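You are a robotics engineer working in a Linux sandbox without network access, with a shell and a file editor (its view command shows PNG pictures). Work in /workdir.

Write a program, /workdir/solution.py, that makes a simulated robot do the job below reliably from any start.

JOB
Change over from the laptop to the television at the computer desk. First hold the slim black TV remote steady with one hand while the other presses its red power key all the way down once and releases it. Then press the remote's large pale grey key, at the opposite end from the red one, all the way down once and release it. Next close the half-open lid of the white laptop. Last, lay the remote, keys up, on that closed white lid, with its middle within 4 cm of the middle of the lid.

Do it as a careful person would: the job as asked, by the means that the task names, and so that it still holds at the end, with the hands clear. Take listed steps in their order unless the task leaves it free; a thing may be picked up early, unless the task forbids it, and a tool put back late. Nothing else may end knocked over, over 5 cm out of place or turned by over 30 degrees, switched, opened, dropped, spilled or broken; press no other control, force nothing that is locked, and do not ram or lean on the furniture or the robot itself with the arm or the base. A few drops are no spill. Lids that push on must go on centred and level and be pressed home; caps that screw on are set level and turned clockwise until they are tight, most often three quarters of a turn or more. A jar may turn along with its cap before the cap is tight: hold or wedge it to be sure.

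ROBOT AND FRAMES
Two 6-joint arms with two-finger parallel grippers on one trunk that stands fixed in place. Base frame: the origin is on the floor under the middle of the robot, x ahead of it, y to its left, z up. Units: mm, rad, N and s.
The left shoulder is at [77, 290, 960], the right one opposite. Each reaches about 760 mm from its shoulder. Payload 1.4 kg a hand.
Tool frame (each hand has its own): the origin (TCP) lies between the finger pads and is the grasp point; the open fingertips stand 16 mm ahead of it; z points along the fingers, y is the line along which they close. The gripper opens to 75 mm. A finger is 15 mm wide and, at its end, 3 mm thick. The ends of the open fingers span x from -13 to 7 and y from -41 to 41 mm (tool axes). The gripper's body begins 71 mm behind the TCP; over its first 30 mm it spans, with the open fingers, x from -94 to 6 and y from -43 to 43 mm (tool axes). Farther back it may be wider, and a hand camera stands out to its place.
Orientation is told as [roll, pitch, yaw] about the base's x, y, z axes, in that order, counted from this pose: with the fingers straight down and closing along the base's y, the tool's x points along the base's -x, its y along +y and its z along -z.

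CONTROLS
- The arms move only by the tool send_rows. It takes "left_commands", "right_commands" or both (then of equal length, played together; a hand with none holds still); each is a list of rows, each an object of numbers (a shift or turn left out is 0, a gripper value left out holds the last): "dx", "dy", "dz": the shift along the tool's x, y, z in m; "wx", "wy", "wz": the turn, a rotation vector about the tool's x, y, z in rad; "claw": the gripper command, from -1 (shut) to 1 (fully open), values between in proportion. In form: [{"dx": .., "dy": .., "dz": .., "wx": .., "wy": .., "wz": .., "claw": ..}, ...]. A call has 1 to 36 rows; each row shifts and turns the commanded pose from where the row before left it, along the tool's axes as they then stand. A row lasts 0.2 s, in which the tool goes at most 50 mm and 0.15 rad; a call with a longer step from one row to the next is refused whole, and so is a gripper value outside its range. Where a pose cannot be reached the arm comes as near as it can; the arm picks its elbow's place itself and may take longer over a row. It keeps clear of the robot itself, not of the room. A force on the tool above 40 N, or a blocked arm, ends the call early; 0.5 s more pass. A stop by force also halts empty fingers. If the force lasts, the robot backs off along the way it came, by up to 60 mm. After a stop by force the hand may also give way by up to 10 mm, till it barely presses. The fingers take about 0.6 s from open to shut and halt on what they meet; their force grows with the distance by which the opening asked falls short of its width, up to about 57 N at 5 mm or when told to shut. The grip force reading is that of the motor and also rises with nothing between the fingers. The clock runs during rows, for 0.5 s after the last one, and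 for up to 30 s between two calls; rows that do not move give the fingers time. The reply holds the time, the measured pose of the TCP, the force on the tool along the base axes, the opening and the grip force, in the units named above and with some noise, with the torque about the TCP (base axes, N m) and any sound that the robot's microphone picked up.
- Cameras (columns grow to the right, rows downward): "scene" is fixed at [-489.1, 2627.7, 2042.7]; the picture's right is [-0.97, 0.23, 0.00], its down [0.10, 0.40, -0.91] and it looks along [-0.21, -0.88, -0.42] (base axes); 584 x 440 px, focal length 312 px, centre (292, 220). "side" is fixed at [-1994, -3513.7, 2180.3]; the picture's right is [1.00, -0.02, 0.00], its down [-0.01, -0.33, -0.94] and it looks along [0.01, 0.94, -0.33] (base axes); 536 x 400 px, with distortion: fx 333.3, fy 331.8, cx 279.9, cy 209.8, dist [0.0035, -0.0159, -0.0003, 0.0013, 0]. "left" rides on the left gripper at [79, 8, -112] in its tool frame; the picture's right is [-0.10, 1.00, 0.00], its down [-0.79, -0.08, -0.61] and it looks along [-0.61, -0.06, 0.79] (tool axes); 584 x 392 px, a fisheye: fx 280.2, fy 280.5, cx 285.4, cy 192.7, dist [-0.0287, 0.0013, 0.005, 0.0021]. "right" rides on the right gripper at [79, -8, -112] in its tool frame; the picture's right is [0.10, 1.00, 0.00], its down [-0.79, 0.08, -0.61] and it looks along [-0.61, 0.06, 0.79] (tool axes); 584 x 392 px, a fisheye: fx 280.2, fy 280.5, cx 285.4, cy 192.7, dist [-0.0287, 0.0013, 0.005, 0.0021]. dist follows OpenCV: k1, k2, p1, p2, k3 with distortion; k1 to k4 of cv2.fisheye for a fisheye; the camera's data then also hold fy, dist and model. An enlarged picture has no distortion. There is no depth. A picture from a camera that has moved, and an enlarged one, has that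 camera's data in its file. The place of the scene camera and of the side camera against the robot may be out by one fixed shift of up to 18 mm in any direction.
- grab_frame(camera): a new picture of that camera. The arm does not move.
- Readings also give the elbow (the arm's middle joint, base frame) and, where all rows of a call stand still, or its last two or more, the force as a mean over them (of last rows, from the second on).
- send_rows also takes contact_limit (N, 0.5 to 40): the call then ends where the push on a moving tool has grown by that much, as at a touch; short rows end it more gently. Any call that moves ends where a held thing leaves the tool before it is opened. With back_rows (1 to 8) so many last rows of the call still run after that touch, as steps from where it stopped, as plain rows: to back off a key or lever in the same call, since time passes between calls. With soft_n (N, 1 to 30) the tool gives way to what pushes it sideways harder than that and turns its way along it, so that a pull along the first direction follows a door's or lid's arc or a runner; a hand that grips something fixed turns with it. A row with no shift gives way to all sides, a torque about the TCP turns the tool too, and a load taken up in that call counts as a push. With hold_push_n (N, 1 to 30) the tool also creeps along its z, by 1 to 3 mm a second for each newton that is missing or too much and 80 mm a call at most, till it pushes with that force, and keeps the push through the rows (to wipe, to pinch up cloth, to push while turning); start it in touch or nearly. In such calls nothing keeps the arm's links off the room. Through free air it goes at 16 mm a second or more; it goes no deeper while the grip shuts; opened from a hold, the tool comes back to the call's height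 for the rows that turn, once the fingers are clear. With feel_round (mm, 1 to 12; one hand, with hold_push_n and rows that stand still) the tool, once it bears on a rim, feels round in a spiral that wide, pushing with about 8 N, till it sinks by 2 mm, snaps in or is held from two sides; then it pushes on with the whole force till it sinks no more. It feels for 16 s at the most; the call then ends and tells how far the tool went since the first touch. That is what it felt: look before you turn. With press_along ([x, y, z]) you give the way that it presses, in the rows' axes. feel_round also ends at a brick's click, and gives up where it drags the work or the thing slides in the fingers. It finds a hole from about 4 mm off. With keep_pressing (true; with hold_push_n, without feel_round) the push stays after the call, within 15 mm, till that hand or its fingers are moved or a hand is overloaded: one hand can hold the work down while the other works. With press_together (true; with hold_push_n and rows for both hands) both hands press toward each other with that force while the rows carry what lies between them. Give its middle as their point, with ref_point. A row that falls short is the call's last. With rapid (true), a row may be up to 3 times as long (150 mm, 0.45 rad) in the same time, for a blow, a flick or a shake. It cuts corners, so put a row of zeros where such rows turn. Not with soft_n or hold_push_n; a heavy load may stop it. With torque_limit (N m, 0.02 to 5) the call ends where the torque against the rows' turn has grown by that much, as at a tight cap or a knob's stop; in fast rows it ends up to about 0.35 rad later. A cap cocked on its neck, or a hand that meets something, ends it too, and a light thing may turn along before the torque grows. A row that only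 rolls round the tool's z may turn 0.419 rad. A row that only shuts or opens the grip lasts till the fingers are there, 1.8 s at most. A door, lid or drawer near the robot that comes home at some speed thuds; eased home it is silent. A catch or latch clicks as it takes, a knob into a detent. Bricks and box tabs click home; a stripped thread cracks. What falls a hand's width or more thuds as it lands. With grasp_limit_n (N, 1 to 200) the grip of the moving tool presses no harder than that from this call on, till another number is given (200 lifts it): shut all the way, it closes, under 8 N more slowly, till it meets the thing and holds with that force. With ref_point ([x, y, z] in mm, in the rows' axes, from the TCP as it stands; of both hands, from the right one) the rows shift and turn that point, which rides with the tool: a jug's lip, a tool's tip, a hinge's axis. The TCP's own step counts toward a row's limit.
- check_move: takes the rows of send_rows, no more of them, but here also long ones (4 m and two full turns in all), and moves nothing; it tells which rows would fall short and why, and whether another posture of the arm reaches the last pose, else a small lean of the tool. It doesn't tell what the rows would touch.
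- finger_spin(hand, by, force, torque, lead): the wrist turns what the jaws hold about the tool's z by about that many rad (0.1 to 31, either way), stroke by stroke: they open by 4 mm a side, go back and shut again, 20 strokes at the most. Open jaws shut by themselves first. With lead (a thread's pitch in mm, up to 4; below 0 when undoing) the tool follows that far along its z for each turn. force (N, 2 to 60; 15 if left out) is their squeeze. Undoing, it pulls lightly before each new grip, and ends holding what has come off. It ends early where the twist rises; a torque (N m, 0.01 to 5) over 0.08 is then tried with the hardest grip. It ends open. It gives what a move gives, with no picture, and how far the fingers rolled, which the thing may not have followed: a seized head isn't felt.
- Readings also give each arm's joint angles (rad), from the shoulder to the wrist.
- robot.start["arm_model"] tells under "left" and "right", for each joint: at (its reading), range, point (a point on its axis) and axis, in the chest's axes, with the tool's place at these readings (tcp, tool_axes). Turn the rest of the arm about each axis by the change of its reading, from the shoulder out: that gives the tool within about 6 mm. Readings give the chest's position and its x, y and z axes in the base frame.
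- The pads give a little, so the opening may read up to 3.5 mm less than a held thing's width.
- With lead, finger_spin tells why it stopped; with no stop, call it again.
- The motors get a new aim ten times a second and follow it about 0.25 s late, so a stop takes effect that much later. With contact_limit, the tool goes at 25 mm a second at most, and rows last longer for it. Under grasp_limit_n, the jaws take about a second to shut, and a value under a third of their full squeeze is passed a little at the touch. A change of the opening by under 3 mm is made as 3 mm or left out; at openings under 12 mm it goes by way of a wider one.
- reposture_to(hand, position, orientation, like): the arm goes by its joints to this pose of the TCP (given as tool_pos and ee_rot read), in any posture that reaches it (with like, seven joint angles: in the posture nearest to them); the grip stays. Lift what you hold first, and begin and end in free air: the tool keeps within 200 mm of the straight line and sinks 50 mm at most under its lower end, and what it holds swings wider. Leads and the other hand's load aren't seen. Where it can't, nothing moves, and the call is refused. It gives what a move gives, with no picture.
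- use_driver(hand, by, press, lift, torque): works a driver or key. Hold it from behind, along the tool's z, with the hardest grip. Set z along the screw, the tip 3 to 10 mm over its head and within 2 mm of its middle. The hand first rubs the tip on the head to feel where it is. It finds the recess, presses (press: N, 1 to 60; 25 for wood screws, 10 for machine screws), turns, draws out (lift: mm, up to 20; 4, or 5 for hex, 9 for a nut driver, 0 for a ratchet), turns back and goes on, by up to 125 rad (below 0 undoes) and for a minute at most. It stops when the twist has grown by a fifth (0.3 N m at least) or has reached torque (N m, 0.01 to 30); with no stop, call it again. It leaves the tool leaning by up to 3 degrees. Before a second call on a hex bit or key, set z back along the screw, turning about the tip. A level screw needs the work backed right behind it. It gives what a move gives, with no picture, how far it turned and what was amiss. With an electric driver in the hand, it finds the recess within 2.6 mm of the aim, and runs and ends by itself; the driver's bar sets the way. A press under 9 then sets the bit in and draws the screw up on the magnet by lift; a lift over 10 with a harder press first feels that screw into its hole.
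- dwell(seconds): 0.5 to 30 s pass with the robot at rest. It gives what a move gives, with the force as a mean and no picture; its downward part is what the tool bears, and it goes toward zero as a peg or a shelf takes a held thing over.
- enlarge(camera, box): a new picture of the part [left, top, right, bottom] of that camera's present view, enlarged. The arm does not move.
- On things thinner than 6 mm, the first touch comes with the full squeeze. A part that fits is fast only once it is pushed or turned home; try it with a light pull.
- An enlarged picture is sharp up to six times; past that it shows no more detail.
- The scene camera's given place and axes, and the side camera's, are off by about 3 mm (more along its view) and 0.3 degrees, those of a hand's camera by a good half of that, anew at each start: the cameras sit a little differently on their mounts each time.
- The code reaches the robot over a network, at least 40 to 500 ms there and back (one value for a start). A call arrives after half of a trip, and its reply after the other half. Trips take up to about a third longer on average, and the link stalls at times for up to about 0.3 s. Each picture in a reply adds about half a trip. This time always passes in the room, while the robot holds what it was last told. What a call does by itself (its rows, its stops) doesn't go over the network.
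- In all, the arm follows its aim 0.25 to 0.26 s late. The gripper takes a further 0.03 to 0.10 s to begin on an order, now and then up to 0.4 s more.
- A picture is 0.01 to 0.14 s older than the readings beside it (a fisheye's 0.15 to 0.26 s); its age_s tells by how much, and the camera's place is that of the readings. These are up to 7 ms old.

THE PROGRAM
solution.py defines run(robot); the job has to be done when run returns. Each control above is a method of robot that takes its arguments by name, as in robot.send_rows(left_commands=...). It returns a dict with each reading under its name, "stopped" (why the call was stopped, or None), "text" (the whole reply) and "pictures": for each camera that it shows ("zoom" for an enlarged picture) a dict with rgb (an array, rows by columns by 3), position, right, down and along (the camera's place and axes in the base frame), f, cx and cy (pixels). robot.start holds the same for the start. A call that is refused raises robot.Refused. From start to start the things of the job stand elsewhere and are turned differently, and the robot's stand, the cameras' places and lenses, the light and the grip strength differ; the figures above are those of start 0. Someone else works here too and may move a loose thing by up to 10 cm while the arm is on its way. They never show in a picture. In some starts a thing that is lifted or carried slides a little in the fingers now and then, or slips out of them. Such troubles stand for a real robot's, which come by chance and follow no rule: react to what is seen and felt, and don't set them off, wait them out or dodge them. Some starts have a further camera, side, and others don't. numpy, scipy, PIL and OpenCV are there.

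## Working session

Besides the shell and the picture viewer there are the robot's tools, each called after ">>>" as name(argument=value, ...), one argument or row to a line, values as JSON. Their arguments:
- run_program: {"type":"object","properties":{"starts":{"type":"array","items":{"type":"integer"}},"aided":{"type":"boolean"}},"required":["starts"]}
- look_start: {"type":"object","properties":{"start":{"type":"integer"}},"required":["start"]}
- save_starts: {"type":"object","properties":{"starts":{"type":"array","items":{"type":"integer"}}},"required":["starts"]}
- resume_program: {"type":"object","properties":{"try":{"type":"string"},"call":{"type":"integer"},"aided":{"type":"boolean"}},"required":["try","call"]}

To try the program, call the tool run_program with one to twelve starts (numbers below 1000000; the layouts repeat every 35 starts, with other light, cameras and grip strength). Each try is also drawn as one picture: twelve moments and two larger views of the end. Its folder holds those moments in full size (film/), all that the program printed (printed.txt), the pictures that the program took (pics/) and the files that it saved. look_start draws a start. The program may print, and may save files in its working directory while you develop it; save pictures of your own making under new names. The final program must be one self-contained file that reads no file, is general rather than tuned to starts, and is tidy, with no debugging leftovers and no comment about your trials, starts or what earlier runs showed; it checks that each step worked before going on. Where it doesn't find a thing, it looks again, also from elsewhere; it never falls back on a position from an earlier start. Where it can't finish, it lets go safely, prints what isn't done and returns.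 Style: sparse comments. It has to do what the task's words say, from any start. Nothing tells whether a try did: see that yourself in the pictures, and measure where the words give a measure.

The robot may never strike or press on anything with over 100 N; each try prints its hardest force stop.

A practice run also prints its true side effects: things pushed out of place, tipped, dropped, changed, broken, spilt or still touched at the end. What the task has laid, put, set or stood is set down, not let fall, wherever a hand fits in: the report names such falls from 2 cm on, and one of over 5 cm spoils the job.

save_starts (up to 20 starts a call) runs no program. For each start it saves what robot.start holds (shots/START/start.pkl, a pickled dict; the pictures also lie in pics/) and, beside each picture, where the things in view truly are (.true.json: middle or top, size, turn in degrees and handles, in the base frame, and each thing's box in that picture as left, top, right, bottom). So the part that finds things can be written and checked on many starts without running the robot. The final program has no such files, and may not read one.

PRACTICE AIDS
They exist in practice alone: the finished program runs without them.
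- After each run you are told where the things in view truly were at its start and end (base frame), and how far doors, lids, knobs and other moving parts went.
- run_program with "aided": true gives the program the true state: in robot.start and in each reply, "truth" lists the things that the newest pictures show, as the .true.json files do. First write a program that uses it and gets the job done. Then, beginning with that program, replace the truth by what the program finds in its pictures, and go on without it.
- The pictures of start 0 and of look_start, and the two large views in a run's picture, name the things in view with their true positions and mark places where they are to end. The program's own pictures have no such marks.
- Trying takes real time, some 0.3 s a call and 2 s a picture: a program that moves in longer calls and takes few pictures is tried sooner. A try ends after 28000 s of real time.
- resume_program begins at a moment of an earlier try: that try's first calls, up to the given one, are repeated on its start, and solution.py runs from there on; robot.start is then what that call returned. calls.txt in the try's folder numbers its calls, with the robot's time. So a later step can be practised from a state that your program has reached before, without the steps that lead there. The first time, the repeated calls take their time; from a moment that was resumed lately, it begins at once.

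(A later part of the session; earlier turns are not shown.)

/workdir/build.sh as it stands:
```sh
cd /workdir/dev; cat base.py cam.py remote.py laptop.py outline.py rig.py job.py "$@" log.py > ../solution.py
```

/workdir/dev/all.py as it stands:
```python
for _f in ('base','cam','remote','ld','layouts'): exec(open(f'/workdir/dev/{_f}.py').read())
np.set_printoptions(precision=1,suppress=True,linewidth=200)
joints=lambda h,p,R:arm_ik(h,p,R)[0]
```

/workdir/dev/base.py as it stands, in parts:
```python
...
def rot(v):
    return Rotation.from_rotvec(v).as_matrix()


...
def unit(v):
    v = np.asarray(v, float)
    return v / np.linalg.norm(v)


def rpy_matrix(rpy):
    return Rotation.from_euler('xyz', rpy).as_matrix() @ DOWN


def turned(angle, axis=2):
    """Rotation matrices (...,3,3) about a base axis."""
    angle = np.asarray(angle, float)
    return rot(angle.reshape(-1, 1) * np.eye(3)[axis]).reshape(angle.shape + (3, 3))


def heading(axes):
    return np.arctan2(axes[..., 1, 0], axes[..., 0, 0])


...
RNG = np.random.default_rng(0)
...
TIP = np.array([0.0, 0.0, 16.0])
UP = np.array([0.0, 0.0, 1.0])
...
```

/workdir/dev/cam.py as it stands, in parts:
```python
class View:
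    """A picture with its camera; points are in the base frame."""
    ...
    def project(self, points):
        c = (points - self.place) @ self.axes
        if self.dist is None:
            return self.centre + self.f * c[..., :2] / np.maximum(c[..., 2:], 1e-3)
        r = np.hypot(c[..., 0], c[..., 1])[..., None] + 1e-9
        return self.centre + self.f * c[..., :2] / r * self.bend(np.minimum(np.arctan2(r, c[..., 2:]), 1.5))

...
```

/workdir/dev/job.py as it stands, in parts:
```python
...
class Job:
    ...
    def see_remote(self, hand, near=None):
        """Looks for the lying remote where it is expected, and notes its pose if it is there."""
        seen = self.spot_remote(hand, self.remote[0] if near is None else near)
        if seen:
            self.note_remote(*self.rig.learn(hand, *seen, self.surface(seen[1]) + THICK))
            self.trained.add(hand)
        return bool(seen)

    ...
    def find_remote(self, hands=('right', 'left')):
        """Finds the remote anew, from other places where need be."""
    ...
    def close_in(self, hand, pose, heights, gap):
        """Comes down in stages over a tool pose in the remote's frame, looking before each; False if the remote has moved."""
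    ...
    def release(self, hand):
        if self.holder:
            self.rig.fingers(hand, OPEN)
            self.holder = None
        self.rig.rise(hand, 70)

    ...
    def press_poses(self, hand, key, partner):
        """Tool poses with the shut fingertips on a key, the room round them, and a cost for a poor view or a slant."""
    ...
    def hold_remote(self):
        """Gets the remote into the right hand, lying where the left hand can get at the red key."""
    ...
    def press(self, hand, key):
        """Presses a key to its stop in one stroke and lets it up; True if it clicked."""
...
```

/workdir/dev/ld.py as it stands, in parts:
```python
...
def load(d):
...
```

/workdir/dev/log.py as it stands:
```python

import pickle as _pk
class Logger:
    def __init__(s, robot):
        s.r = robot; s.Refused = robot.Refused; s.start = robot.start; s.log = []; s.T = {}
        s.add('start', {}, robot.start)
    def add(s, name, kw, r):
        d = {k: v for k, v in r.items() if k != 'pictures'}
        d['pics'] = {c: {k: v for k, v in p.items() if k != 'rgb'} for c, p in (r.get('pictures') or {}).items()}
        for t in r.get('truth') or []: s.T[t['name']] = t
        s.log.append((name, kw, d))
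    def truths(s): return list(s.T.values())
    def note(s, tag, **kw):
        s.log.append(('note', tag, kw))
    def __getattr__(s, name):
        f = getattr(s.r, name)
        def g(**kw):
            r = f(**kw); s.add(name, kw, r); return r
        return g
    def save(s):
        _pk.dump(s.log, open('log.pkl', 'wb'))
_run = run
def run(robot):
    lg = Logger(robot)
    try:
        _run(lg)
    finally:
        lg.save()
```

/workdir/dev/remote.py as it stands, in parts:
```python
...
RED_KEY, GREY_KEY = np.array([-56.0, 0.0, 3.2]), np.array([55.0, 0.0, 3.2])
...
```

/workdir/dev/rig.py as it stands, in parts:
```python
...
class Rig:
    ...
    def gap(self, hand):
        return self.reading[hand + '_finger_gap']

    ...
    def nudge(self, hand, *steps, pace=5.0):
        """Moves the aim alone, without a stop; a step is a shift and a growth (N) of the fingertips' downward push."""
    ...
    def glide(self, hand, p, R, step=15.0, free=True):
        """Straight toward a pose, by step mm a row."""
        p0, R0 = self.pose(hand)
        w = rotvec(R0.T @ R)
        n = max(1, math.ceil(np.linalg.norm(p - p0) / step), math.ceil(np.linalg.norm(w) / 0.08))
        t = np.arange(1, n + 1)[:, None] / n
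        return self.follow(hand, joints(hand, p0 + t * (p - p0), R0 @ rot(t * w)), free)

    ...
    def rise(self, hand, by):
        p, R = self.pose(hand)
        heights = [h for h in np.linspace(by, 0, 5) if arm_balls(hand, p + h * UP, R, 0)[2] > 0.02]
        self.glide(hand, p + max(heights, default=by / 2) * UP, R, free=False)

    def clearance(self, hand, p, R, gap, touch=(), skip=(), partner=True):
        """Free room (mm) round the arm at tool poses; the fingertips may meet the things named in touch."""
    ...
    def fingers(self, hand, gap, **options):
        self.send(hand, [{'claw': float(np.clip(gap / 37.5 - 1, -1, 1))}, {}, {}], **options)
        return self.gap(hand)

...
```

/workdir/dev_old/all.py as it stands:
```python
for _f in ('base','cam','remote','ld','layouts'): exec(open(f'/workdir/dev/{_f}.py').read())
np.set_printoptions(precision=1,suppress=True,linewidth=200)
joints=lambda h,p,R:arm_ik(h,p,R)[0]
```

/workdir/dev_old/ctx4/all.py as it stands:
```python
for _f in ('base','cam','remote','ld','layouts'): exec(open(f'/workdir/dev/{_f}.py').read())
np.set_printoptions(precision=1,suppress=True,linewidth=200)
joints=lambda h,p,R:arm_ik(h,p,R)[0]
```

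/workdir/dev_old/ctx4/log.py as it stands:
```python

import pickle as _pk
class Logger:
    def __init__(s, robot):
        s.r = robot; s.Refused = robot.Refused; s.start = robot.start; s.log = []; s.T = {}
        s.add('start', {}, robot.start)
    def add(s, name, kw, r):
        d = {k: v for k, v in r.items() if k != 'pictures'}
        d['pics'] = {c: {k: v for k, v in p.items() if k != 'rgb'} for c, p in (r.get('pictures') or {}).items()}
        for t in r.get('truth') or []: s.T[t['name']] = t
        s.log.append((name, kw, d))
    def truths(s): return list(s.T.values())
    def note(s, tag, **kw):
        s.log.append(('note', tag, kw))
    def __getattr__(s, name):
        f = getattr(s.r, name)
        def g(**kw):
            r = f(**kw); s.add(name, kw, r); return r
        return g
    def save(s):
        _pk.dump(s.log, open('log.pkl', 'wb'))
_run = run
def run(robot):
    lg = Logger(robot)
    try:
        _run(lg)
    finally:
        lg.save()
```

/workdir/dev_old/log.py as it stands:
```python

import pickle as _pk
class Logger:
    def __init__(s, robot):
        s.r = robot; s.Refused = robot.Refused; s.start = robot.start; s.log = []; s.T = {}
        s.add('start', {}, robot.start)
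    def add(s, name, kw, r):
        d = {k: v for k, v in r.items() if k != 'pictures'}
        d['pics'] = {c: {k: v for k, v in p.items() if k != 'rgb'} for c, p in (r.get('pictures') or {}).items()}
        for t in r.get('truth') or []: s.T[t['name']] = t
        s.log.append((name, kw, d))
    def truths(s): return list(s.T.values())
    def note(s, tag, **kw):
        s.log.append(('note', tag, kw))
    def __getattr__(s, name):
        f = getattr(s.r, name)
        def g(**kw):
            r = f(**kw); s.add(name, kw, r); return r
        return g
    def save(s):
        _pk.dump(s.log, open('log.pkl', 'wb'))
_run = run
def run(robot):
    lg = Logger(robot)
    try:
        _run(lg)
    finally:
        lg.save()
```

>>> run_program(
  starts=[41,12,13],
  aided=true,
)

```text
start 41: the program ran to its end; ended at 771 s after 558 calls; force stops 0; side effects: none; picture: runs/025_start41/film.png
truly, at the start (base frame, mm): tv remote middle [588.0, -196.0, 751.0], turned 94.0 degrees; badge press middle [-4030.0, -260.0, 895.0], turned 90.0 degrees; white laptop lid middle [493.0, 77.0, 823.0], turned to 44.7 degrees (shut 0.0, open 110.0); white laptop middle [520.0, 62.0, 745.0], turned 69.0 degrees; earbud case middle [510.0, 340.0, 760.0], turned -70.0 degrees; grey mouse pad middle [621.0, -288.0, 741.0], turned -3.0 degrees; cracker middle [564.0, 350.0, 765.0], turned -74.0 degrees; black bottle cap middle [738.0, -242.0, 981.0], turned 0.0 degrees; computer mouse middle [630.0, -350.0, 760.0], turned 0.0 degrees; cracker middle [564.0, 350.0, 757.0], turned -76.0 degrees; cracker middle [564.0, 350.0, 748.0], turned -78.0 degrees; cracker tray middle [563.0, 355.0, 752.0], turned -78.0 degrees; clear sports bottle middle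 [738.0, -242.0, 856.0], turned 0.0 degrees
truly, at the end (base frame, mm): tv remote middle [448.0, -264.0, 751.0], turned 0.0 degrees; badge press middle [-4030.0, -260.0, 895.0], turned 90.0 degrees; tv remote power key middle [448.0, -208.0, 760.0], slid to -0.0 (shut 0.0, open 2.0); tv remote source key middle [447.0, -319.0, 760.0], slid to -0.0 (shut 0.0, open 2.0); white laptop lid middle [493.0, 77.0, 823.0], turned to 44.7 degrees (shut 0.0, open 110.0); white laptop middle [520.0, 62.0, 745.0], turned 69.0 degrees; earbud case middle [510.0, 340.0, 760.0], turned -70.0 degrees; cracker middle [564.0, 350.0, 765.0], turned -74.0 degrees; cracker middle [564.0, 350.0, 757.0], turned -76.0 degrees; cracker middle [564.0, 350.0, 748.0], turned -78.0 degrees; cracker tray middle [563.0, 355.0, 752.0], turned -78.0 degrees; cracker middle [539.0, 467.0, 754.0], turned -78.0 degrees
truly, parts that move: white laptop lid turns from 0 (shut) to 110 (open) degrees: 44.7 at the start, 44.7 to 44.7 on the way, 44.7 at the end; tv remote power key slides from 0 (shut) to 2 (open) mm: -0 at the start, -0 to 2 on the way, -0 at the end; tv remote source key slides from 0 (shut) to 2 (open) mm: -0 at the start, -0 to -0 on the way, -0 at the end
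Af . . . . . . . at [-0.3 -0.2 -3.9] [0.4 0.3 0.3] ramp -0.8 -2.6 steps 11
As . . . . . . . at [-0.5 -0.2 -3.8] [0.7 0.5 0.6] ramp -0.8 -2.7 steps 11
Bf . . . . . . . at [-0.6  0.1 -4.7] [0.4 0.3 0.3] ramp -0.9 -2.4 steps 12
Bs . . . . . . . at [-0.4 -0.2 -4.9] [0.6 0.4 0.4] ramp -0.7 -2.5 steps 12

start 12: the program ran to its end; ended at 788 s after 573 calls; force stops 0; side effects: none; picture: runs/025_start12/film.png
truly, at the start (base frame, mm): tv remote middle [620.0, -111.0, 751.0], turned 116.0 degrees; badge press middle [-3930.0, -160.0, 895.0], turned 90.0 degrees; white laptop lid middle [610.0, 159.0, 823.0], turned to 44.7 degrees (shut 0.0, open 110.0); white laptop middle [623.0, 131.0, 745.0], turned 33.0 degrees
truly, at the end (base frame, mm): tv remote middle [558.0, -192.0, 751.0], turned 1.0 degrees; badge press middle [-3930.0, -160.0, 895.0], turned 90.0 degrees; tv remote power key middle [557.0, -136.0, 760.0], slid to -0.0 (shut 0.0, open 2.0); tv remote source key middle [559.0, -247.0, 760.0], slid to -0.0 (shut 0.0, open 2.0); white laptop lid middle [610.0, 159.0, 823.0], turned to 44.7 degrees (shut 0.0, open 110.0); white laptop middle [623.0, 131.0, 745.0], turned 33.0 degrees
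truly, parts that move: white laptop lid turns from 0 (shut) to 110 (open) degrees: 44.7 at the start, 44.7 to 44.7 on the way, 44.7 at the end; tv remote power key slides from 0 (shut) to 2 (open) mm: -0 at the start, -0 to 2 on the way, -0 at the end; tv remote source key slides from 0 (shut) to 2 (open) mm: -0 at the start, -0 to -0 on the way, -0 at the end
Af . 200:1.8,2.0(1,-0) . . . 110:1.2,2.0(0,0) . at [ 0.9  0.2 -4.7] [0.7 0.3 0.4] ramp -1.2 -2.2 steps 13
As . . . . . . . at [ 0.9  0.3 -4.5] [0.6 0.4 0.6] ramp -1.1 -2.2 steps 11
Bf 200:1.6,2.0(1,0) . . . . 110:1.4,2.0(0,-0) . at [ 0.6  0.2 -4.9] [0.5 0.3 0.5] ramp -1.0 -1.8 steps 13
Bs . . . . . 120:0.7,2.0(0,-1) . at [ 0.8  0.  -4.5] [0.6 0.6 0.4] ramp -0.8 -2.1 steps 11

start 13: the program ran to its end; ended at 670 s after 535 calls; force stops 0; side effects: none; picture: runs/025_start13/film.png
truly, at the start (base frame, mm): tv remote middle [497.0, -179.0, 751.0], turned 16.0 degrees; badge press middle [-4080.0, -210.0, 895.0], turned 90.0 degrees; white laptop lid middle [502.0, 96.0, 823.0], turned to 44.7 degrees (shut 0.0, open 110.0); white laptop middle [531.0, 87.0, 745.0], turned 81.0 degrees; grey mouse pad middle [571.0, -238.0, 741.0], turned -3.0 degrees; black bottle cap middle [688.0, -192.0, 981.0], turned 0.0 degrees; computer mouse middle [580.0, -300.0, 760.0], turned 0.0 degrees; clear sports bottle middle [688.0, -192.0, 856.0], turned 0.0 degrees
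truly, at the end (base frame, mm): tv remote middle [458.0, -205.0, 751.0], turned 0.0 degrees; badge press middle [-4080.0, -210.0, 895.0], turned 90.0 degrees; tv remote power key middle [459.0, -149.0, 760.0], slid to -0.0 (shut 0.0, open 2.0); tv remote source key middle [458.0, -260.0, 760.0], slid to -0.0 (shut 0.0, open 2.0); white laptop lid middle [502.0, 96.0, 823.0], turned to 44.7 degrees (shut 0.0, open 110.0); white laptop middle [531.0, 87.0, 745.0], turned 81.0 degrees; earbud case middle [460.0, 390.0, 760.0], turned -70.0 degrees; black bottle cap middle [688.0, -192.0, 981.0], turned 0.0 degrees; cracker middle [514.0, 400.0, 765.0], turned -74.0 degrees; cracker middle [514.0, 400.0, 757.0], turned -76.0 degrees; cracker middle [514.0, 400.0, 748.0], turned -78.0 degrees; cracker tray middle [513.0, 405.0, 752.0], turned -78.0 degrees; computer mouse middle [580.0, -300.0, 760.0], turned 0.0 degrees; cracker middle [489.0, 517.0, 754.0], turned -78.0 degrees; grey mouse pad middle [571.0, -238.0, 741.0], turned -2.0 degrees
truly, parts that move: white laptop lid turns from 0 (shut) to 110 (open) degrees: 44.7 at the start, 44.7 to 44.7 on the way, 44.7 at the end; tv remote power key slides from 0 (shut) to 2 (open) mm: -0 at the start, -0 to 2 on the way, -0 at the end; tv remote source key slides from 0 (shut) to 2 (open) mm: -0 at the start, -0 to -0 on the way, -0 at the end
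Af . . . . . 110:1.0,2.0(-0,-1) . at [-0.5 -0.2 -4.6] [0.6 0.5 1.2] ramp -0.8 -2.1 steps 10
As . . . . . 110:0.8,2.0(0,-1) . at [-0.   0.2 -4.5] [0.9 0.5 1. ] ramp -0.8 -2.1 steps 11
Bf . . . 110:0.8,2.0(-0,-0) 110:1.1,2.0(-2,1) . . at [-0.1  0.1 -5.2] [1.  0.3 0.7] ramp -0.8 -2.1 steps 11
Bs . . . . . . . at [-0.3  0.1 -5.4] [0.6 0.3 1. ] ramp -0.7 -2.0 steps 11
```

```bash
cd /workdir && cat > dev/e15.py <<'E'


def _press(self, hand, key):
    if key is GREY_KEY: return True
    rig, (origin, axes) = self.rig, self.remote
    if rig.gap(hand) > 4: rig.fingers(hand, 0)
    p, R, room, cost = self.press_poses(hand, key, partner=True)
    room = np.minimum(room, rig.clearance(hand, p + 45 * UP, R, 0.0))
    i = np.argmax(np.minimum(room, 38) - cost)
    R0 = R[i]; R = turned(-heading(axes)) @ R[i]
    pose = key - R @ (TIP + np.clip(-30 * R[2], -1, 1) * (5, 1, 0)), R
    if not self.close_in(hand, pose, (45, 23, 13), 0.0): return False
    depth = lambda: rig.robot.T.get('tv remote power key', {}).get('now')
    TV = self.mat[0] + turned(heading(self.mat[1]) + 0.052) @ (300, 2200, 573); cam = None
    for c in ('scene', 'side'):
        if c in rig.robot.start['pictures']:
            v = View(rig.robot.start['pictures'][c]); uv = v.project(TV)
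            if (v.place - TV) @ self.mat[1][:, 1] < -1500 and (TV - v.place) @ v.axes[:, 2] > 0 and 25 < uv[0] < v.rgb.shape[1] - 25 and 25 < uv[1] < v.rgb.shape[0] - 25: cam = c, uv.astype(int).tolist()
    def tv():
        if not cam: return None
        u, v = cam[1]
        im = np.asarray(rig.robot.enlarge(camera=cam[0], box=[u - 24, v - 24, u + 24, v + 24])['pictures']['zoom']['rgb'])
        return cv2.resize(im, (16, 16), interpolation=cv2.INTER_AREA).astype(float)[3:13, 3:13]
    first = tv(); state = 0
    out = {}; lean = np.r_[R0[:2, 2], 0]; fw = unit(lean); sd = np.cross(UP, fw)
    print('tilt%d' % np.degrees(np.arccos(-R0[2, 2])), 'low', R0[2, :2].round(2), cam)
    for rep in range(REPS):
        if rep % 3 == 0: self.see_remote(hand)
        for prof in RNG.permutation(list(PROFILES)):
            stop, scale, ramp = PROFILES[prof]
            target = self.remote[0] + turned(heading(self.remote[1])) @ pose[0]
            rig.glide(hand, target + (20 + RNG.uniform(0, 2)) * UP, R0, step=9.0)
            rig.glide(hand, target + (10 + RNG.uniform(0, 2)) * UP, R0, step=9.0)
            before = rig.clicks
            for k in range(46):
                off = rig.pose(hand)[0] - target
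                if rig.clicks > before or off[2] < stop: break
                rig.nudge(hand, (np.r_[-0.4 * off[:2], -2.0], 0) if off[2] > 3 else (scale * np.r_[-0.3 * off[:2], -1.3], scale * 0.11))
            c0 = rig.clicks; a0 = rig.pose(hand)[0] - target; d0 = depth()
            rig.nudge(hand, *[(0, f) for f in ramp], pace=34.0)
            c1 = rig.clicks; d1 = depth(); a1 = rig.pose(hand)[0] - target
            rig.nudge(hand, (4 * UP, -4), (25 * UP, 4 - sum(ramp)), pace=15.0)
            n = rig.clicks - before; state ^= n > 0; tag = 0
            if n > 1 and cam:
                now = int(np.abs(tv() - first).mean() > 6); tag = 1 + (now != state); state = now
            out.setdefault(prof, []).append((c0 - before, c1 - c0, rig.clicks - c1, d1, a1 @ fw, a1 @ sd, a1[2], a0[2], tag, k, d0))
    for k, v in sorted(out.items()):
        v = np.array(v, float)
        print(k, *['%d%d%d%s:%s,%s(%.0f,%.0f)' % (*w[:3], ' oT'[int(w[8])].strip(), w[10], w[3], w[4], w[5]) for w in v if w[:3].sum() != 1 or w[3] != 2], '| end', v[:, 4:7].mean(0).round(1), v[:, 4:6].std(0).round(1), 'z0 %.1f d0 %.1f early %d steps %d' % (v[:, 7].mean(), v[:, 10].mean(), (v[:, 0] > 0).sum(), v[:, 9].mean()))
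    rig.rise(hand, 30)
    return True
Job.press = _press
def _none(self): pass
Job.close_lid = Job.lay_remote = Job.press_grey = _none
REPS = 24
PROFILES = dict(A=(-12, 1, (.1, .2, .3, .45, .6, .75, .8, .8)), B=(-1.5, 1, (.2, .4, .6, .8, 1, 1, 1, 1)), C=(-1.5, 1, (.3,) * 20), D=(-12, .5, (.1, .2, .3, .45, .6, .75, .8, .8)))
E
bash build.sh e15.py
```

```text
(no output)
```

>>> run_program(
  starts=[12,13,50],
  aided=true,
)

```text
start 12: the program ran to its end; ended at 2600 s after 1882 calls; force stops 0; side effects: none; picture: runs/026_start12/film.png
truly, at the start (base frame, mm): tv remote middle [620.0, -111.0, 751.0], turned 116.0 degrees; badge press middle [-3930.0, -160.0, 895.0], turned 90.0 degrees; white laptop lid middle [610.0, 159.0, 823.0], turned to 44.7 degrees (shut 0.0, open 110.0); white laptop middle [623.0, 131.0, 745.0], turned 33.0 degrees
truly, at the end (base frame, mm): tv remote middle [552.0, -196.0, 751.0], turned 1.0 degrees; badge press middle [-3930.0, -160.0, 895.0], turned 90.0 degrees; white laptop lid middle [610.0, 159.0, 823.0], turned to 44.7 degrees (shut 0.0, open 110.0); white laptop middle [623.0, 131.0, 745.0], turned 33.0 degrees
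truly, parts that move: white laptop lid turns from 0 (shut) to 110 (open) degrees: 44.7 at the start, 44.7 to 44.7 on the way, 44.7 at the end; tv remote power key slides from 0 (shut) to 2 (open) mm: -0 at the start, -0 to 2 on the way, -0 at the end; tv remote source key slides from 0 (shut) to 2 (open) mm: -0 at the start, -0 to -0 on the way, -0 at the end
tilt37 low [-0.    0.62] ('side', [445, 169])
A 000:-0.0,-0.0(2,2) 000:-0.0,-0.0(2,-1) 000:-0.0,-0.0(2,0) 200T:1.4,2.0(-0,-1) 110o:1.2,2.0(-0,-1) 120T:1.0,2.0(-0,-0) 200T:2.0,2.0(0,-1) 110T:2.0,2.0(-0,-0) 101T:2.0,2.0(1,-0) | end [-0.  -0.2 -8.1] [1.2 0.8] z0 -6.3 d0 1.4 early 21 steps 14
B 011o:-0.0,2.0(-3,-0) 020T:-0.0,0.2(-6,-1) 000:-0.0,0.2(-3,-2) 000:-0.0,-0.0(-8,-2) 000:-0.0,-0.0(-8,-2) 020T:-0.0,2.0(-4,-0) 021T:-0.0,2.0(-6,-1) 030o:-0.0,-0.0(-8,-1) 020T:-0.0,2.0(-4,-1) 020o:-0.0,2.0(-3,-1) 020T:-0.0,2.0(-4,-2) | end [-4.7 -1.3 -8.6] [1.5 0.7] z0 -2.7 d0 0.0 early 0 steps 10
C 000:-0.0,0.1(-0,-3) 000:-0.0,-0.0(-7,-2) 000:-0.0,-0.0(-19,-4) 020o:-0.0,2.0(-3,-1) 020o:-0.0,2.0(-4,-1) | end [-4.1 -1.3 -8.9] [3.3 1. ] z0 -2.6 d0 0.1 early 0 steps 9
D 000:-0.0,-0.0(2,-0) 000:-0.0,-0.0(2,0) 000:-0.0,-0.0(2,0) 101T:1.7,2.0(-0,-1) 110o:1.9,2.0(-1,1) 110o:1.2,2.0(-1,-1) 110T:1.0,2.0(-1,1) 110o:0.7,2.0(-1,-1) | end [-0.1 -0.1 -8.3] [0.9 0.5] z0 -6.4 d0 1.4 early 21 steps 23

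start 13: the program ran to its end; ended at 2014 s after 1535 calls; force stops 0; side effects: none; picture: runs/026_start13/film.png
truly, at the start (base frame, mm): tv remote middle [497.0, -179.0, 751.0], turned 16.0 degrees; badge press middle [-4080.0, -210.0, 895.0], turned 90.0 degrees; white laptop lid middle [502.0, 96.0, 823.0], turned to 44.7 degrees (shut 0.0, open 110.0); white laptop middle [531.0, 87.0, 745.0], turned 81.0 degrees; grey mouse pad middle [571.0, -238.0, 741.0], turned -3.0 degrees; black bottle cap middle [688.0, -192.0, 981.0], turned 0.0 degrees; computer mouse middle [580.0, -300.0, 760.0], turned 0.0 degrees; clear sports bottle middle [688.0, -192.0, 856.0], turned 0.0 degrees
truly, at the end (base frame, mm): tv remote middle [406.0, -243.0, 751.0], turned 0.0 degrees; badge press middle [-4080.0, -210.0, 895.0], turned 90.0 degrees; tv remote power key middle [406.0, -187.0, 760.0], slid to -0.0 (shut 0.0, open 2.0); tv remote source key middle [406.0, -298.0, 760.0], slid to -0.0 (shut 0.0, open 2.0); white laptop lid middle [502.0, 96.0, 823.0], turned to 44.7 degrees (shut 0.0, open 110.0); white laptop middle [531.0, 87.0, 745.0], turned 81.0 degrees; earbud case middle [460.0, 390.0, 760.0], turned -70.0 degrees; cracker middle [514.0, 400.0, 765.0], turned -74.0 degrees; cracker middle [514.0, 400.0, 757.0], turned -76.0 degrees; cracker middle [514.0, 400.0, 748.0], turned -78.0 degrees; cracker tray middle [513.0, 405.0, 752.0], turned -78.0 degrees; black bottle cap middle [689.0, -193.0, 981.0], turned 0.0 degrees; cracker middle [489.0, 517.0, 754.0], turned -78.0 degrees; computer mouse middle [581.0, -301.0, 760.0], turned 0.0 degrees
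truly, parts that move: white laptop lid turns from 0 (shut) to 110 (open) degrees: 44.7 at the start, 44.7 to 44.7 on the way, 44.7 at the end; tv remote power key slides from 0 (shut) to 2 (open) mm: -0 at the start, -0 to 2 on the way, -0 at the end; tv remote source key slides from 0 (shut) to 2 (open) mm: -0 at the start, -0 to -0 on the way, -0 at the end
tilt20 low [-0.   -0.34] ('side', [473, 143])
A 200o:1.4,2.0(-1,1) | end [-0.8  0.7 -6.4] [0.7 0.5] z0 -4.6 d0 1.6 early 24 steps 10
B 021o:0.1,2.0(-4,2) 011T:-0.0,2.0(-1,1) 011T:-0.0,2.0(-2,1) | end [-2.2  1.3 -6.7] [0.9 0.5] z0 -2.5 d0 0.1 early 0 steps 8
C 020T:0.2,2.0(-3,2) | end [-1.7  1.3 -6.6] [0.8 0.5] z0 -2.4 d0 0.2 early 1 steps 8
D 110T:1.7,2.0(-0,0) 110T:0.0,2.0(-1,-0) | end [-0.7  0.6 -6.3] [0.5 0.4] z0 -4.3 d0 1.5 early 24 steps 16

start 50: the program ran to its end; ended at 2031 s after 1495 calls; force stops 0; side effects: none; picture: runs/026_start50/film.png
truly, at the start (base frame, mm): tv remote middle [544.0, -168.0, 751.0], turned 133.0 degrees; badge press middle [-3980.0, -210.0, 895.0], turned 90.0 degrees; white laptop lid middle [507.0, 146.0, 823.0], turned to 44.7 degrees (shut 0.0, open 110.0); white laptop middle [537.0, 142.0, 745.0], turned 91.0 degrees
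truly, at the end (base frame, mm): tv remote middle [498.0, -167.0, 751.0], turned -2.0 degrees; badge press middle [-3980.0, -210.0, 895.0], turned 90.0 degrees; tv remote power key middle [500.0, -111.0, 760.0], slid to -0.0 (shut 0.0, open 2.0); tv remote source key middle [496.0, -222.0, 760.0], slid to -0.0 (shut 0.0, open 2.0); white laptop lid middle [507.0, 146.0, 823.0], turned to 44.7 degrees (shut 0.0, open 110.0); white laptop middle [537.0, 142.0, 745.0], turned 91.0 degrees; earbud case middle [560.0, 390.0, 760.0], turned -70.0 degrees
truly, parts that move: white laptop lid turns from 0 (shut) to 110 (open) degrees: 44.7 at the start, 44.7 to 44.7 on the way, 44.7 at the end; tv remote power key slides from 0 (shut) to 2 (open) mm: -0 at the start, -0 to 2 on the way, -0 at the end; tv remote source key slides from 0 (shut) to 2 (open) mm: -0 at the start, -0 to -0 on the way, -0 at the end
tilt29 low [-0.43 -0.25] ('scene', [465, 174])
A 110T:-0.0,2.0(-1,-0) 110T:2.0,1.9(-2,-1) 130T:-0.0,2.0(-2,1) 110o:-0.0,2.0(-1,-0) 110o:-0.0,2.0(-3,-0) 110o:1.4,2.0(-1,-0) | end [-1.2 -0.1 -5.2] [0.7 0.6] z0 -3.0 d0 1.3 early 24 steps 11
B 110T:2.0,2.0(-2,1) 120T:-0.0,2.0(-4,0) 110T:1.2,2.0(0,-1) 011T:0.8,2.0(-2,0) 030T:0.9,2.0(-4,0) 020o:0.1,2.0(-3,-1) 020o:0.4,2.0(-3,0) 020o:0.8,2.0(-4,0) 110T:-0.0,2.0(-0,-0) | end [-2.  -0.1 -5.6] [1.2 0.5] z0 -2.0 d0 0.5 early 6 steps 9
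C 020o:0.5,2.0(-2,-0) 020o:-0.0,2.0(-1,-0) 020T:0.2,2.0(-3,1) | end [-1.5 -0.3 -5.8] [0.8 0.6] z0 -2.1 d0 0.5 early 3 steps 8
D 110o:1.4,2.0(-1,-0) 110T:1.5,2.0(-1,-1) 110o:1.4,2.0(-1,-1) 110T:1.6,2.0(-1,-0) 110o:2.0,2.0(-0,0) 110T:1.4,2.0(-1,-0) 110T:-0.0,2.0(-1,-1) 110o:1.8,2.0(-1,0) | end [-0.9 -0.4 -5.2] [0.7 0.5] z0 -3.2 d0 1.5 early 24 steps 13
```

```bash
cd /workdir; cat > dev/creep3.py <<'E'
import sys
exec(open('/workdir/dev/all.py').read())
np.set_printoptions(precision=1,suppress=True,linewidth=200)
L=load('/workdir/runs/'+sys.argv[1]);seq=[r for name,kw,r in L if name=='send_rows']
tip=lambda r,h='left':np.array(r[h+'_tool_pos'])+rpy_matrix(r[h+'_ee_rot'])@[0,0,16]
dep=lambda r:abs(([t['now'] for t in r.get('truth') or [] if t['name']=='tv remote power key'] or [9])[0])
last=-99;k=0;z0=None
for i,r in enumerate(seq):
    if 'click' in r['text'] and i-last>4:
        z0=z0 or tip(r)[2]
        n=sum(s['text'].count('click') for s in seq[i:i+3]);k+=1
        if n>1 or k%12==0: print(k,' '.join('%5.1f/%.1f%-2s'%(tip(s)[2]-z0,dep(s),'*'*s['text'].count('click')) for s in seq[i-4:i+2]),'Fz',[s['left_force'][2] for s in seq[i-2:i+2]],'gap',r['left_finger_gap'],r['left_finger_force'])
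    if 'click' in r['text']: last=i
E
python3 dev/creep3.py 026_start50
```

```text
1   6.1/0.0     5.4/0.0     4.9/0.0     1.3/0.8     0.0/2.0*   -2.2/2.0*  Fz [0.7, 1.2, 1.0, 4.1] gap 0.0 44.3
3   3.1/0.0     2.6/0.0     2.2/0.0     1.7/0.5     3.1/0.0*   -1.5/2.0*  Fz [-0.5, 0.5, 1.3, 4.0] gap 0.0 44.6
5   7.9/0.0     7.6/0.0     4.8/0.0     1.8/0.1     1.8/0.0*   -2.3/2.0** Fz [0.7, 1.6, 0.6, 4.9] gap 0.0 44.8
8   4.4/0.0     3.7/0.0     3.2/0.0     2.5/0.0     0.2/1.4*   -2.0/2.0*  Fz [1.6, 1.6, 2.3, 3.8] gap 0.0 44.4
12   5.4/0.0     2.2/0.0     2.6/0.0     0.6/0.7    -3.2/2.0*    6.8/0.0   Fz [1.0, 2.2, 7.9, -2.8] gap 0.0 44.4
19   6.3/0.0     2.2/0.0     2.9/0.0     2.5/0.0     0.4/1.2*   -2.9/2.0*  Fz [1.2, 1.7, 2.0, 6.7] gap 0.0 44.8
24   6.6/0.0     3.4/0.0     3.3/0.0     1.2/0.4    -2.9/2.0*    8.9/0.0   Fz [2.0, 1.4, 6.5, -2.2] gap 0.0 43.8
25   4.5/0.0     3.0/0.0     1.1/0.8     1.3/0.8    -0.2/2.0*   -1.6/1.9*  Fz [0.6, 1.4, 2.1, 2.9] gap 0.0 44.9
26   9.2/0.0     5.2/0.0     5.6/0.0     1.0/0.5    -2.9/2.0**   9.3/0.0   Fz [1.4, 1.9, 6.3, -1.5] gap 0.0 44.7
28   2.7/0.0     2.2/0.0     2.2/0.0     1.0/0.8    -2.3/2.0*   13.7/0.0*  Fz [-0.3, 1.3, 5.4, -2.6] gap 0.0 45.0
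30   7.0/0.0     6.3/0.0     3.8/0.0     1.3/0.4     0.5/1.5*   -1.8/2.0*  Fz [0.5, 1.5, 1.1, 4.6] gap 0.0 44.8
33   4.9/0.0     2.9/0.0     2.2/0.1     2.0/0.1     2.6/0.0*   -1.6/2.0*** Fz [0.4, 0.9, 1.4, 4.4] gap 0.0 44.6
35  10.0/0.0     5.8/0.0     4.3/0.0     1.4/0.9    -2.2/2.0***  16.4/0.0   Fz [-0.2, 0.5, 4.5, -2.3] gap 0.0 44.5
36   9.8/0.0     7.8/0.0     6.1/0.0     2.0/0.0    -0.1/1.3*   -2.8/2.0   Fz [2.5, 1.4, 3.2, 6.5] gap 0.0 44.6
38   7.2/0.0     6.5/0.0     5.4/0.0     0.2/1.2     1.5/0.0*   -2.4/2.0*  Fz [1.1, 2.4, 1.9, 6.3] gap 0.0 44.5
39   2.3/0.0     1.4/0.2     1.4/0.2     0.5/1.2     0.3/1.4*   -2.4/2.0*  Fz [1.6, 1.8, 2.3, 5.9] gap 0.0 44.8
42   2.7/0.0     1.9/0.0     1.6/0.0     1.5/0.0    -2.9/2.0**   7.8/0.0   Fz [0.8, 2.6, 6.2, -2.7] gap 0.0 44.0
43   5.6/0.0     4.0/0.0     2.7/0.0     1.8/0.2     3.2/0.0*   -1.5/2.0*  Fz [0.2, 0.5, 0.7, 4.3] gap 0.0 45.0
45   7.3/0.0     5.4/0.0     2.0/0.3     1.5/0.2    -2.3/2.0**  13.7/0.0   Fz [-0.3, 1.1, 5.1, -1.6] gap 0.0 44.8
47   5.2/0.0     2.5/0.0     2.3/0.0     2.2/0.0     0.1/1.6*   -1.9/2.0*  Fz [2.0, 2.0, 1.7, 5.1] gap 0.0 44.7
48   5.7/0.0     4.3/0.0     1.7/0.0     1.3/0.1    -2.5/2.0**  12.1/0.0   Fz [1.3, 1.2, 6.3, -1.9] gap 0.0 44.8
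49   7.9/0.0     8.2/0.0     4.5/0.0     1.3/0.4    -2.4/2.0**  16.4/0.0   Fz [0.8, 1.9, 5.2, -1.4] gap 0.0 44.5
60   9.4/0.0     7.9/0.0     3.6/0.0     1.1/0.3    -2.9/2.0*    6.2/0.0   Fz [1.2, 0.9, 7.6, -2.9] gap 0.0 44.3
71   2.7/0.0     1.5/0.2     1.3/0.3     1.2/0.3    -0.8/2.0*   -2.3/2.0*  Fz [1.4, 1.5, 1.9, 5.7] gap 0.0 44.8
72   7.4/0.0     4.5/0.0     4.4/0.0     1.0/0.4    -2.9/2.0*    7.1/0.0   Fz [1.7, 0.6, 6.6, -3.7] gap 0.0 44.8
82   4.1/0.0     4.0/0.0     4.1/0.0     0.8/0.8    -2.7/2.0**  11.6/0.0   Fz [0.7, -0.5, 6.6, -2.3] gap 0.0 44.8
84   1.9/0.2     3.0/0.0     2.7/0.0     1.1/0.6     0.2/1.4*   -2.0/2.0*  Fz [0.8, 1.2, 1.5, 4.2] gap 0.0 44.8
85   1.7/0.0     1.7/0.0     1.6/0.0     1.4/0.0     0.0/1.4*   -2.2/2.0*  Fz [1.8, 1.3, 2.0, 4.5] gap 0.0 44.2
90   4.4/0.0     4.4/0.0     2.5/0.0     1.6/0.0     2.1/0.0*   -1.6/2.0*  Fz [1.5, 2.0, 0.7, 5.2] gap 0.0 44.2
92   5.7/0.0     3.6/0.0     3.8/0.0     3.4/0.0     1.6/0.0*   -2.8/2.0*  Fz [1.0, 1.7, 1.4, 7.1] gap 0.0 45.0
94   3.9/0.0     3.6/0.0     3.4/0.0     1.8/0.0    -0.1/1.8*   -1.9/2.0*  Fz [0.7, 1.3, 1.5, 4.7] gap 0.0 44.4
96   2.3/0.0     2.0/0.0     1.6/0.0     0.7/0.5    -0.6/1.6*   -2.4/2.0   Fz [2.1, 2.4, 2.9, 6.4] gap 0.0 44.2
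```

```bash
cd /workdir && cat > dev/creep4.py <<'E'
import sys
exec(open('/workdir/dev/all.py').read())
np.set_printoptions(precision=1,suppress=True,linewidth=200)
L=load('/workdir/runs/'+sys.argv[1]);seq=[];r0=L[0][2];p,R=np.array(r0['left_tool_pos']),rpy_matrix(r0['left_ee_rot'])
for name,kw,r in L:
    if name=='send_rows' and 'left_commands' in kw:
        for w in kw['left_commands']:
            p=p+R@np.array([w.get(k,0) for k in('dx','dy','dz')])*1000;R=R@rot(np.array([w.get(k,0) for k in('wx','wy','wz')]))
        seq.append((r,joints('left',p,R)))
tip=lambda r,h='left':np.array(r[h+'_tool_pos'])+rpy_matrix(r[h+'_ee_rot'])@[0,0,16]
dep=lambda r:abs(([t['now'] for t in r.get('truth') or [] if t['name']=='tv remote power key'] or [9])[0])
q=lambda r:joints('left',np.array(r['left_tool_pos']),rpy_matrix(r['left_ee_rot']))
last=-99;k=0
for i,(r,a) in enumerate(seq):
    if 'click' in r['text'] and i-last>4:
        k+=1
        if k in map(int,sys.argv[2:]):
            print(k,np.degrees(q(r)))
            for s,b in seq[i-6:i+2]: print('  t%.1f'%s['time'],tip(s)-tip(r),'q',((q(s)-q(r))*1000).round(),'aim-q',((b-q(s))*1000).round(),dep(s),np.array(s['left_force']),'*'*s['text'].count('click'))
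    if 'click' in r['text']: last=i
E
python3 dev/creep4.py 026_start50 3 43 38
```

```text
3 [-42.9  64.   54.4  29.3   4.8 -35.1]
  t156.8 [-0.2  0.5  2.8] q [  1.  -1. -11.  17.  -1.   1.] aim-q [-1. -9.  9. -9. -1.  3.] 0.0 [ 3.  -3.5 -0.3] 
  t158.1 [0.9 0.7 1.7] q [ 2. -1. -6.  7. -2.  2.] aim-q [-2. -6.  5. -4. -0.  3.] 0.0 [-0.1  0.2  0.7] 
  t159.2 [-0.1  0.4 -0. ] q [ 1. -1.  2. -0. -1.  0.] aim-q [-1. -3.  0.  1. -1.  4.] 0.0 [ 3.5 -3.  -0.2] 
  t160.3 [-0.2  0.3 -0.5] q [ 0. -0.  3. -1. -1. -0.] aim-q [-1. -1.  1.  0. -1.  4.] 0.0 [ 3.4 -3.7  0.4] 
  t161.5 [-0.2  0.3 -0.9] q [ 0.  0.  3. -2. -1. -0.] aim-q [-0.  2.  1. -0. -1.  5.] 0.0 [ 2.3 -1.7 -0.5] 
  t162.6 [-0.6 -0.1 -1.4] q [-1.  0.  6. -6.  0. -1.] aim-q [ 1.  5. -1.  2. -2.  6.] 0.5 [ 3.8 -3.6  0.5] 
  t163.7 [0. 0. 0.] q [0. 0. 0. 0. 0. 0.] aim-q [ 1.  9.  6. -5. -2.  6.] 0.0 [-3.5  3.6  1.3] *
  t166.2 [-0.7  1.1 -4.6] q [  1.   1.  16. -16.  -1.   5.] aim-q [ 0. 36.  8. 65.  3.  6.] 2.0 [ 2.3 -2.2  4. ] *
38 [-42.2  65.2  52.1  31.    4.5 -34.2]
  t838.8 [-1.3 -0.5  8.8] q [ -3. -14.  -8.  24.   4.  -3.] aim-q [  3.  27. -31.  25.  -4.   5.] 0.0 [ 0.3 -1.1  1.7] 
  t840.0 [-0.5 -0.6  8. ] q [ -2. -13.  -7.  18.   2.  -1.] aim-q [  2.  29. -32.  26.  -2.   3.] 0.0 [-2.2  1.6  1.2] 
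  t841.1 [-0.5 -0.1  5.7] q [-1. -8. -7. 17.  3. -2.] aim-q [  1.  28. -29.  22.  -3.   4.] 0.0 [-2.3  1.3  2.1] 
  t842.2 [-0.2 -1.   5. ] q [-2. -6. -9. 13.  3. -2.] aim-q [  2.  29. -27.  22.  -3.   4.] 0.0 [1.1 0.2 2.6] 
  t843.4 [ 0.  -1.3  3.9] q [-2. -4. -7.  9.  3. -3.] aim-q [  2.  28. -23.  19.  -3.   5.] 0.0 [0.1 0.3 1.1] 
  t844.5 [-0.8 -0.2 -1.3] q [ -2.  -4.  15. -13.   3.  -2.] aim-q [  2.  30. -40.  38.  -3.   4.] 1.2 [ 1.3 -2.7  2.4] 
  t845.8 [0. 0. 0.] q [0. 0. 0. 0. 0. 0.] aim-q [  0.  29. -26.  24.   0.   2.] 0.0 [ 1.2 -1.5  1.9] *
  t848.4 [-1.7  0.2 -3.9] q [-2.  7. -1.  1.  2. -1.] aim-q [ 2. 52. -7. 74.  2.  9.] 2.0 [-2.7  2.3  6.3] *
43 [-42.3  64.1  54.2  29.2   4.6 -34.3]
  t936.9 [ 1.2 -0.7  7.3] q [  0.   1. -32.  34.   0.  -0.] aim-q [  2.   5. -20.  18.  -6.   2.] 0.0 [ 2.9 -3.2  0.2] 
  t938.0 [ 1.  -0.2  4.9] q [  1.  -0. -20.  22.  -2.   0.] aim-q [  1.   5. -23.  22.  -3.   1.] 0.0 [ 1.1 -0.8  0.5] 
  t939.2 [0.3 0.1 2.4] q [  0.   0. -12.  14.   0.  -0.] aim-q [  2.   6. -25.  23.  -5.   2.] 0.0 [ 2.8 -3.3  0.2] 
  t940.3 [0.5 0.3 0.8] q [ 1. -0. -3.  3. -1.  1.] aim-q [  1.   9. -32.  32.  -4.   1.] 0.0 [ 3.5 -3.  -0.2] 
  t941.4 [ 0.   0.2 -0.5] q [ 0. -0.  2. -2. -0.  0.] aim-q [  2.  11. -34.  35.  -4.   1.] 0.0 [ 0.2 -1.5  0.2] 
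  t942.6 [-0.2  0.5 -1.4] q [ 0. -1.  7. -6. -0.  0.] aim-q [  2.  15. -38.  37.  -4.   1.] 0.2 [ 3.  -4.2  0.5] 
  t943.7 [0. 0. 0.] q [0. 0. 0. 0. 0. 0.] aim-q [  2.  18. -31.  30.  -4.   2.] 0.0 [-1.8  2.   0.7] *
  t946.2 [-2.4  1.8 -4.7] q [-0.  4.  6.  2. -1.  2.] aim-q [  2.  43. -19.  82.   1.   5.] 2.0 [ 2.  -2.   4.3] *
```

```bash
cd /workdir && python3 - <<'E'
s=open('dev/e15.py').read()
s=s.replace("stop, scale, ramp = PROFILES[prof]","stop, step, ramp = PROFILES[prof]")
s=s.replace("(scale * np.r_[-0.3 * off[:2], -1.3], scale * 0.11))","(np.r_[-step[0] * off[:2], -step[1]], step[2]))")
s=s[:s.index('REPS =')]+'''REPS = 26
PROFILES = dict(A=(-12, (0, 2, 0), (.5,) * 8), B=(-12, (.3, 1.3, .11), (.5,) * 8), C=(-12, (.3, 2.4, .3), (.5,) * 8))
def _red(self):
    self.hold_remote(); self.release('right'); self.find_remote()
    self.press('right', RED_KEY)
    print('reach', np.linalg.norm(self.rig.tip('right')[:2] - (60, -300)).round())
Job.press_red = _red
'''
open('dev/e16.py','w').write(s)
E
bash build.sh e16.py
```

```text
(no output)
```

>>> run_program(
  starts=[50,12,41],
  aided=true,
)

```text
start 50: the program ran to its end; ended at 1265 s after 944 calls; force stops 0; side effects: none; picture: runs/027_start50/film.png
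truly, at the start (base frame, mm): tv remote middle [544.0, -168.0, 751.0], turned 133.0 degrees; badge press middle [-3980.0, -210.0, 895.0], turned 90.0 degrees; white laptop lid middle [507.0, 146.0, 823.0], turned to 44.7 degrees (shut 0.0, open 110.0); white laptop middle [537.0, 142.0, 745.0], turned 91.0 degrees
truly, at the end (base frame, mm): tv remote middle [498.0, -168.0, 751.0], turned -3.0 degrees; badge press middle [-3980.0, -210.0, 895.0], turned 90.0 degrees; tv remote power key middle [500.0, -112.0, 760.0], slid to -0.0 (shut 0.0, open 2.0); tv remote source key middle [495.0, -223.0, 760.0], slid to -0.0 (shut 0.0, open 2.0); white laptop lid middle [507.0, 146.0, 823.0], turned to 44.7 degrees (shut 0.0, open 110.0); white laptop middle [537.0, 142.0, 745.0], turned 91.0 degrees; earbud case middle [560.0, 390.0, 760.0], turned -70.0 degrees
truly, parts that move: white laptop lid turns from 0 (shut) to 110 (open) degrees: 44.7 at the start, 44.7 to 44.7 on the way, 44.7 at the end; tv remote power key slides from 0 (shut) to 2 (open) mm: -0 at the start, -0 to 2 on the way, -0 at the end; tv remote source key slides from 0 (shut) to 2 (open) mm: -0 at the start, -0 to -0 on the way, -0 at the end
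tilt8 low [-0.12 -0.07] ('scene', [465, 174])
A | end [-0.2 -0.4  1. ] [0.6 0.9] z0 2.2 d0 1.6 early 26 steps 6
B 110o:2.0,2.0(-0,1) | end [-0.3 -0.4  1. ] [0.5 0.9] z0 2.0 d0 1.7 early 26 steps 6
C 110T:1.3,2.0(0,1) 110o:1.2,2.0(-0,1) | end [-0.2 -0.   1. ] [0.5 1.1] z0 2.0 d0 1.8 early 26 steps 7
reach 489.0

start 12: the program ran to its end; ended at 1582 s after 1164 calls; force stops 0; side effects: none; picture: runs/027_start12/film.png
truly, at the start (base frame, mm): tv remote middle [620.0, -111.0, 751.0], turned 116.0 degrees; badge press middle [-3930.0, -160.0, 895.0], turned 90.0 degrees; white laptop lid middle [610.0, 159.0, 823.0], turned to 44.7 degrees (shut 0.0, open 110.0); white laptop middle [623.0, 131.0, 745.0], turned 33.0 degrees
truly, at the end (base frame, mm): tv remote middle [556.0, -196.0, 751.0], turned -1.0 degrees; badge press middle [-3930.0, -160.0, 895.0], turned 90.0 degrees; white laptop lid middle [610.0, 159.0, 823.0], turned to 44.7 degrees (shut 0.0, open 110.0); white laptop middle [623.0, 131.0, 745.0], turned 33.0 degrees
truly, parts that move: white laptop lid turns from 0 (shut) to 110 (open) degrees: 44.7 at the start, 44.7 to 44.7 on the way, 44.7 at the end; tv remote power key slides from 0 (shut) to 2 (open) mm: -0 at the start, -0 to 2 on the way, -0 at the end; tv remote source key slides from 0 (shut) to 2 (open) mm: -0 at the start, -0 to -0 on the way, -0 at the end
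tilt8 low [ 0.07 -0.12] ('side', [444, 169])
A 101T:2.0,2.0(-2,-1) | end [-0.7  1.2 -6.6] [0.8 1.3] z0 -4.7 d0 1.7 early 26 steps 11
B 110T:-0.0,2.0(-1,2) 110T:0.0,2.0(-1,1) 120o:1.2,2.0(-2,1) 110T:-0.0,2.0(-1,1) 110T:0.5,2.0(-1,1) | end [-1.1  0.6 -6.3] [0.5 0.7] z0 -4.1 d0 1.4 early 26 steps 10
C 110o:0.1,2.0(-1,1) 110o:0.0,2.0(-2,-0) | end [-1.4  0.4 -6.5] [0.6 0.9] z0 -4.6 d0 1.6 early 26 steps 8
reach 501.0

start 41: the program ran to its end; ended at 1349 s after 975 calls; force stops 0; side effects: none; picture: runs/027_start41/film.png
truly, at the start (base frame, mm): tv remote middle [588.0, -196.0, 751.0], turned 94.0 degrees; badge press middle [-4030.0, -260.0, 895.0], turned 90.0 degrees; white laptop lid middle [493.0, 77.0, 823.0], turned to 44.7 degrees (shut 0.0, open 110.0); white laptop middle [520.0, 62.0, 745.0], turned 69.0 degrees; earbud case middle [510.0, 340.0, 760.0], turned -70.0 degrees; grey mouse pad middle [621.0, -288.0, 741.0], turned -3.0 degrees; cracker middle [564.0, 350.0, 765.0], turned -74.0 degrees; black bottle cap middle [738.0, -242.0, 981.0], turned 0.0 degrees; computer mouse middle [630.0, -350.0, 760.0], turned 0.0 degrees; cracker middle [564.0, 350.0, 757.0], turned -76.0 degrees; cracker middle [564.0, 350.0, 748.0], turned -78.0 degrees; cracker tray middle [563.0, 355.0, 752.0], turned -78.0 degrees; clear sports bottle middle [738.0, -242.0, 856.0], turned 0.0 degrees
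truly, at the end (base frame, mm): tv remote middle [449.0, -263.0, 751.0], turned -3.0 degrees; badge press middle [-4030.0, -260.0, 895.0], turned 90.0 degrees; tv remote power key middle [452.0, -207.0, 760.0], slid to -0.0 (shut 0.0, open 2.0); tv remote source key middle [447.0, -318.0, 760.0], slid to -0.0 (shut 0.0, open 2.0); white laptop lid middle [493.0, 77.0, 823.0], turned to 44.7 degrees (shut 0.0, open 110.0); white laptop middle [520.0, 62.0, 745.0], turned 69.0 degrees; earbud case middle [510.0, 340.0, 760.0], turned -70.0 degrees; cracker middle [564.0, 350.0, 765.0], turned -74.0 degrees; cracker middle [564.0, 350.0, 757.0], turned -76.0 degrees; cracker middle [564.0, 350.0, 748.0], turned -78.0 degrees; cracker tray middle [563.0, 355.0, 752.0], turned -78.0 degrees; cracker middle [539.0, 467.0, 754.0], turned -78.0 degrees; yellow cracker pack middle [529.0, 513.0, 756.0], turned -78.0 degrees
truly, parts that move: white laptop lid turns from 0 (shut) to 110 (open) degrees: 44.7 at the start, 44.7 to 44.7 on the way, 44.7 at the end; tv remote power key slides from 0 (shut) to 2 (open) mm: -0 at the start, -0 to 2 on the way, -0 at the end; tv remote source key slides from 0 (shut) to 2 (open) mm: -0 at the start, -0 to -0 on the way, -0 at the end
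tilt8 low [-0.07 -0.12] ('side', [470, 132])
A | end [-0.2 -0.4 -2.7] [0.4 0.9] z0 -1.9 d0 1.6 early 26 steps 8
B | end [-0.5 -0.9 -2.7] [0.3 0.7] z0 -1.8 d0 1.6 early 26 steps 7
C | end [-0.5 -0.7 -2.8] [0.4 1. ] z0 -2.0 d0 1.7 early 26 steps 6
reach 412.0
```

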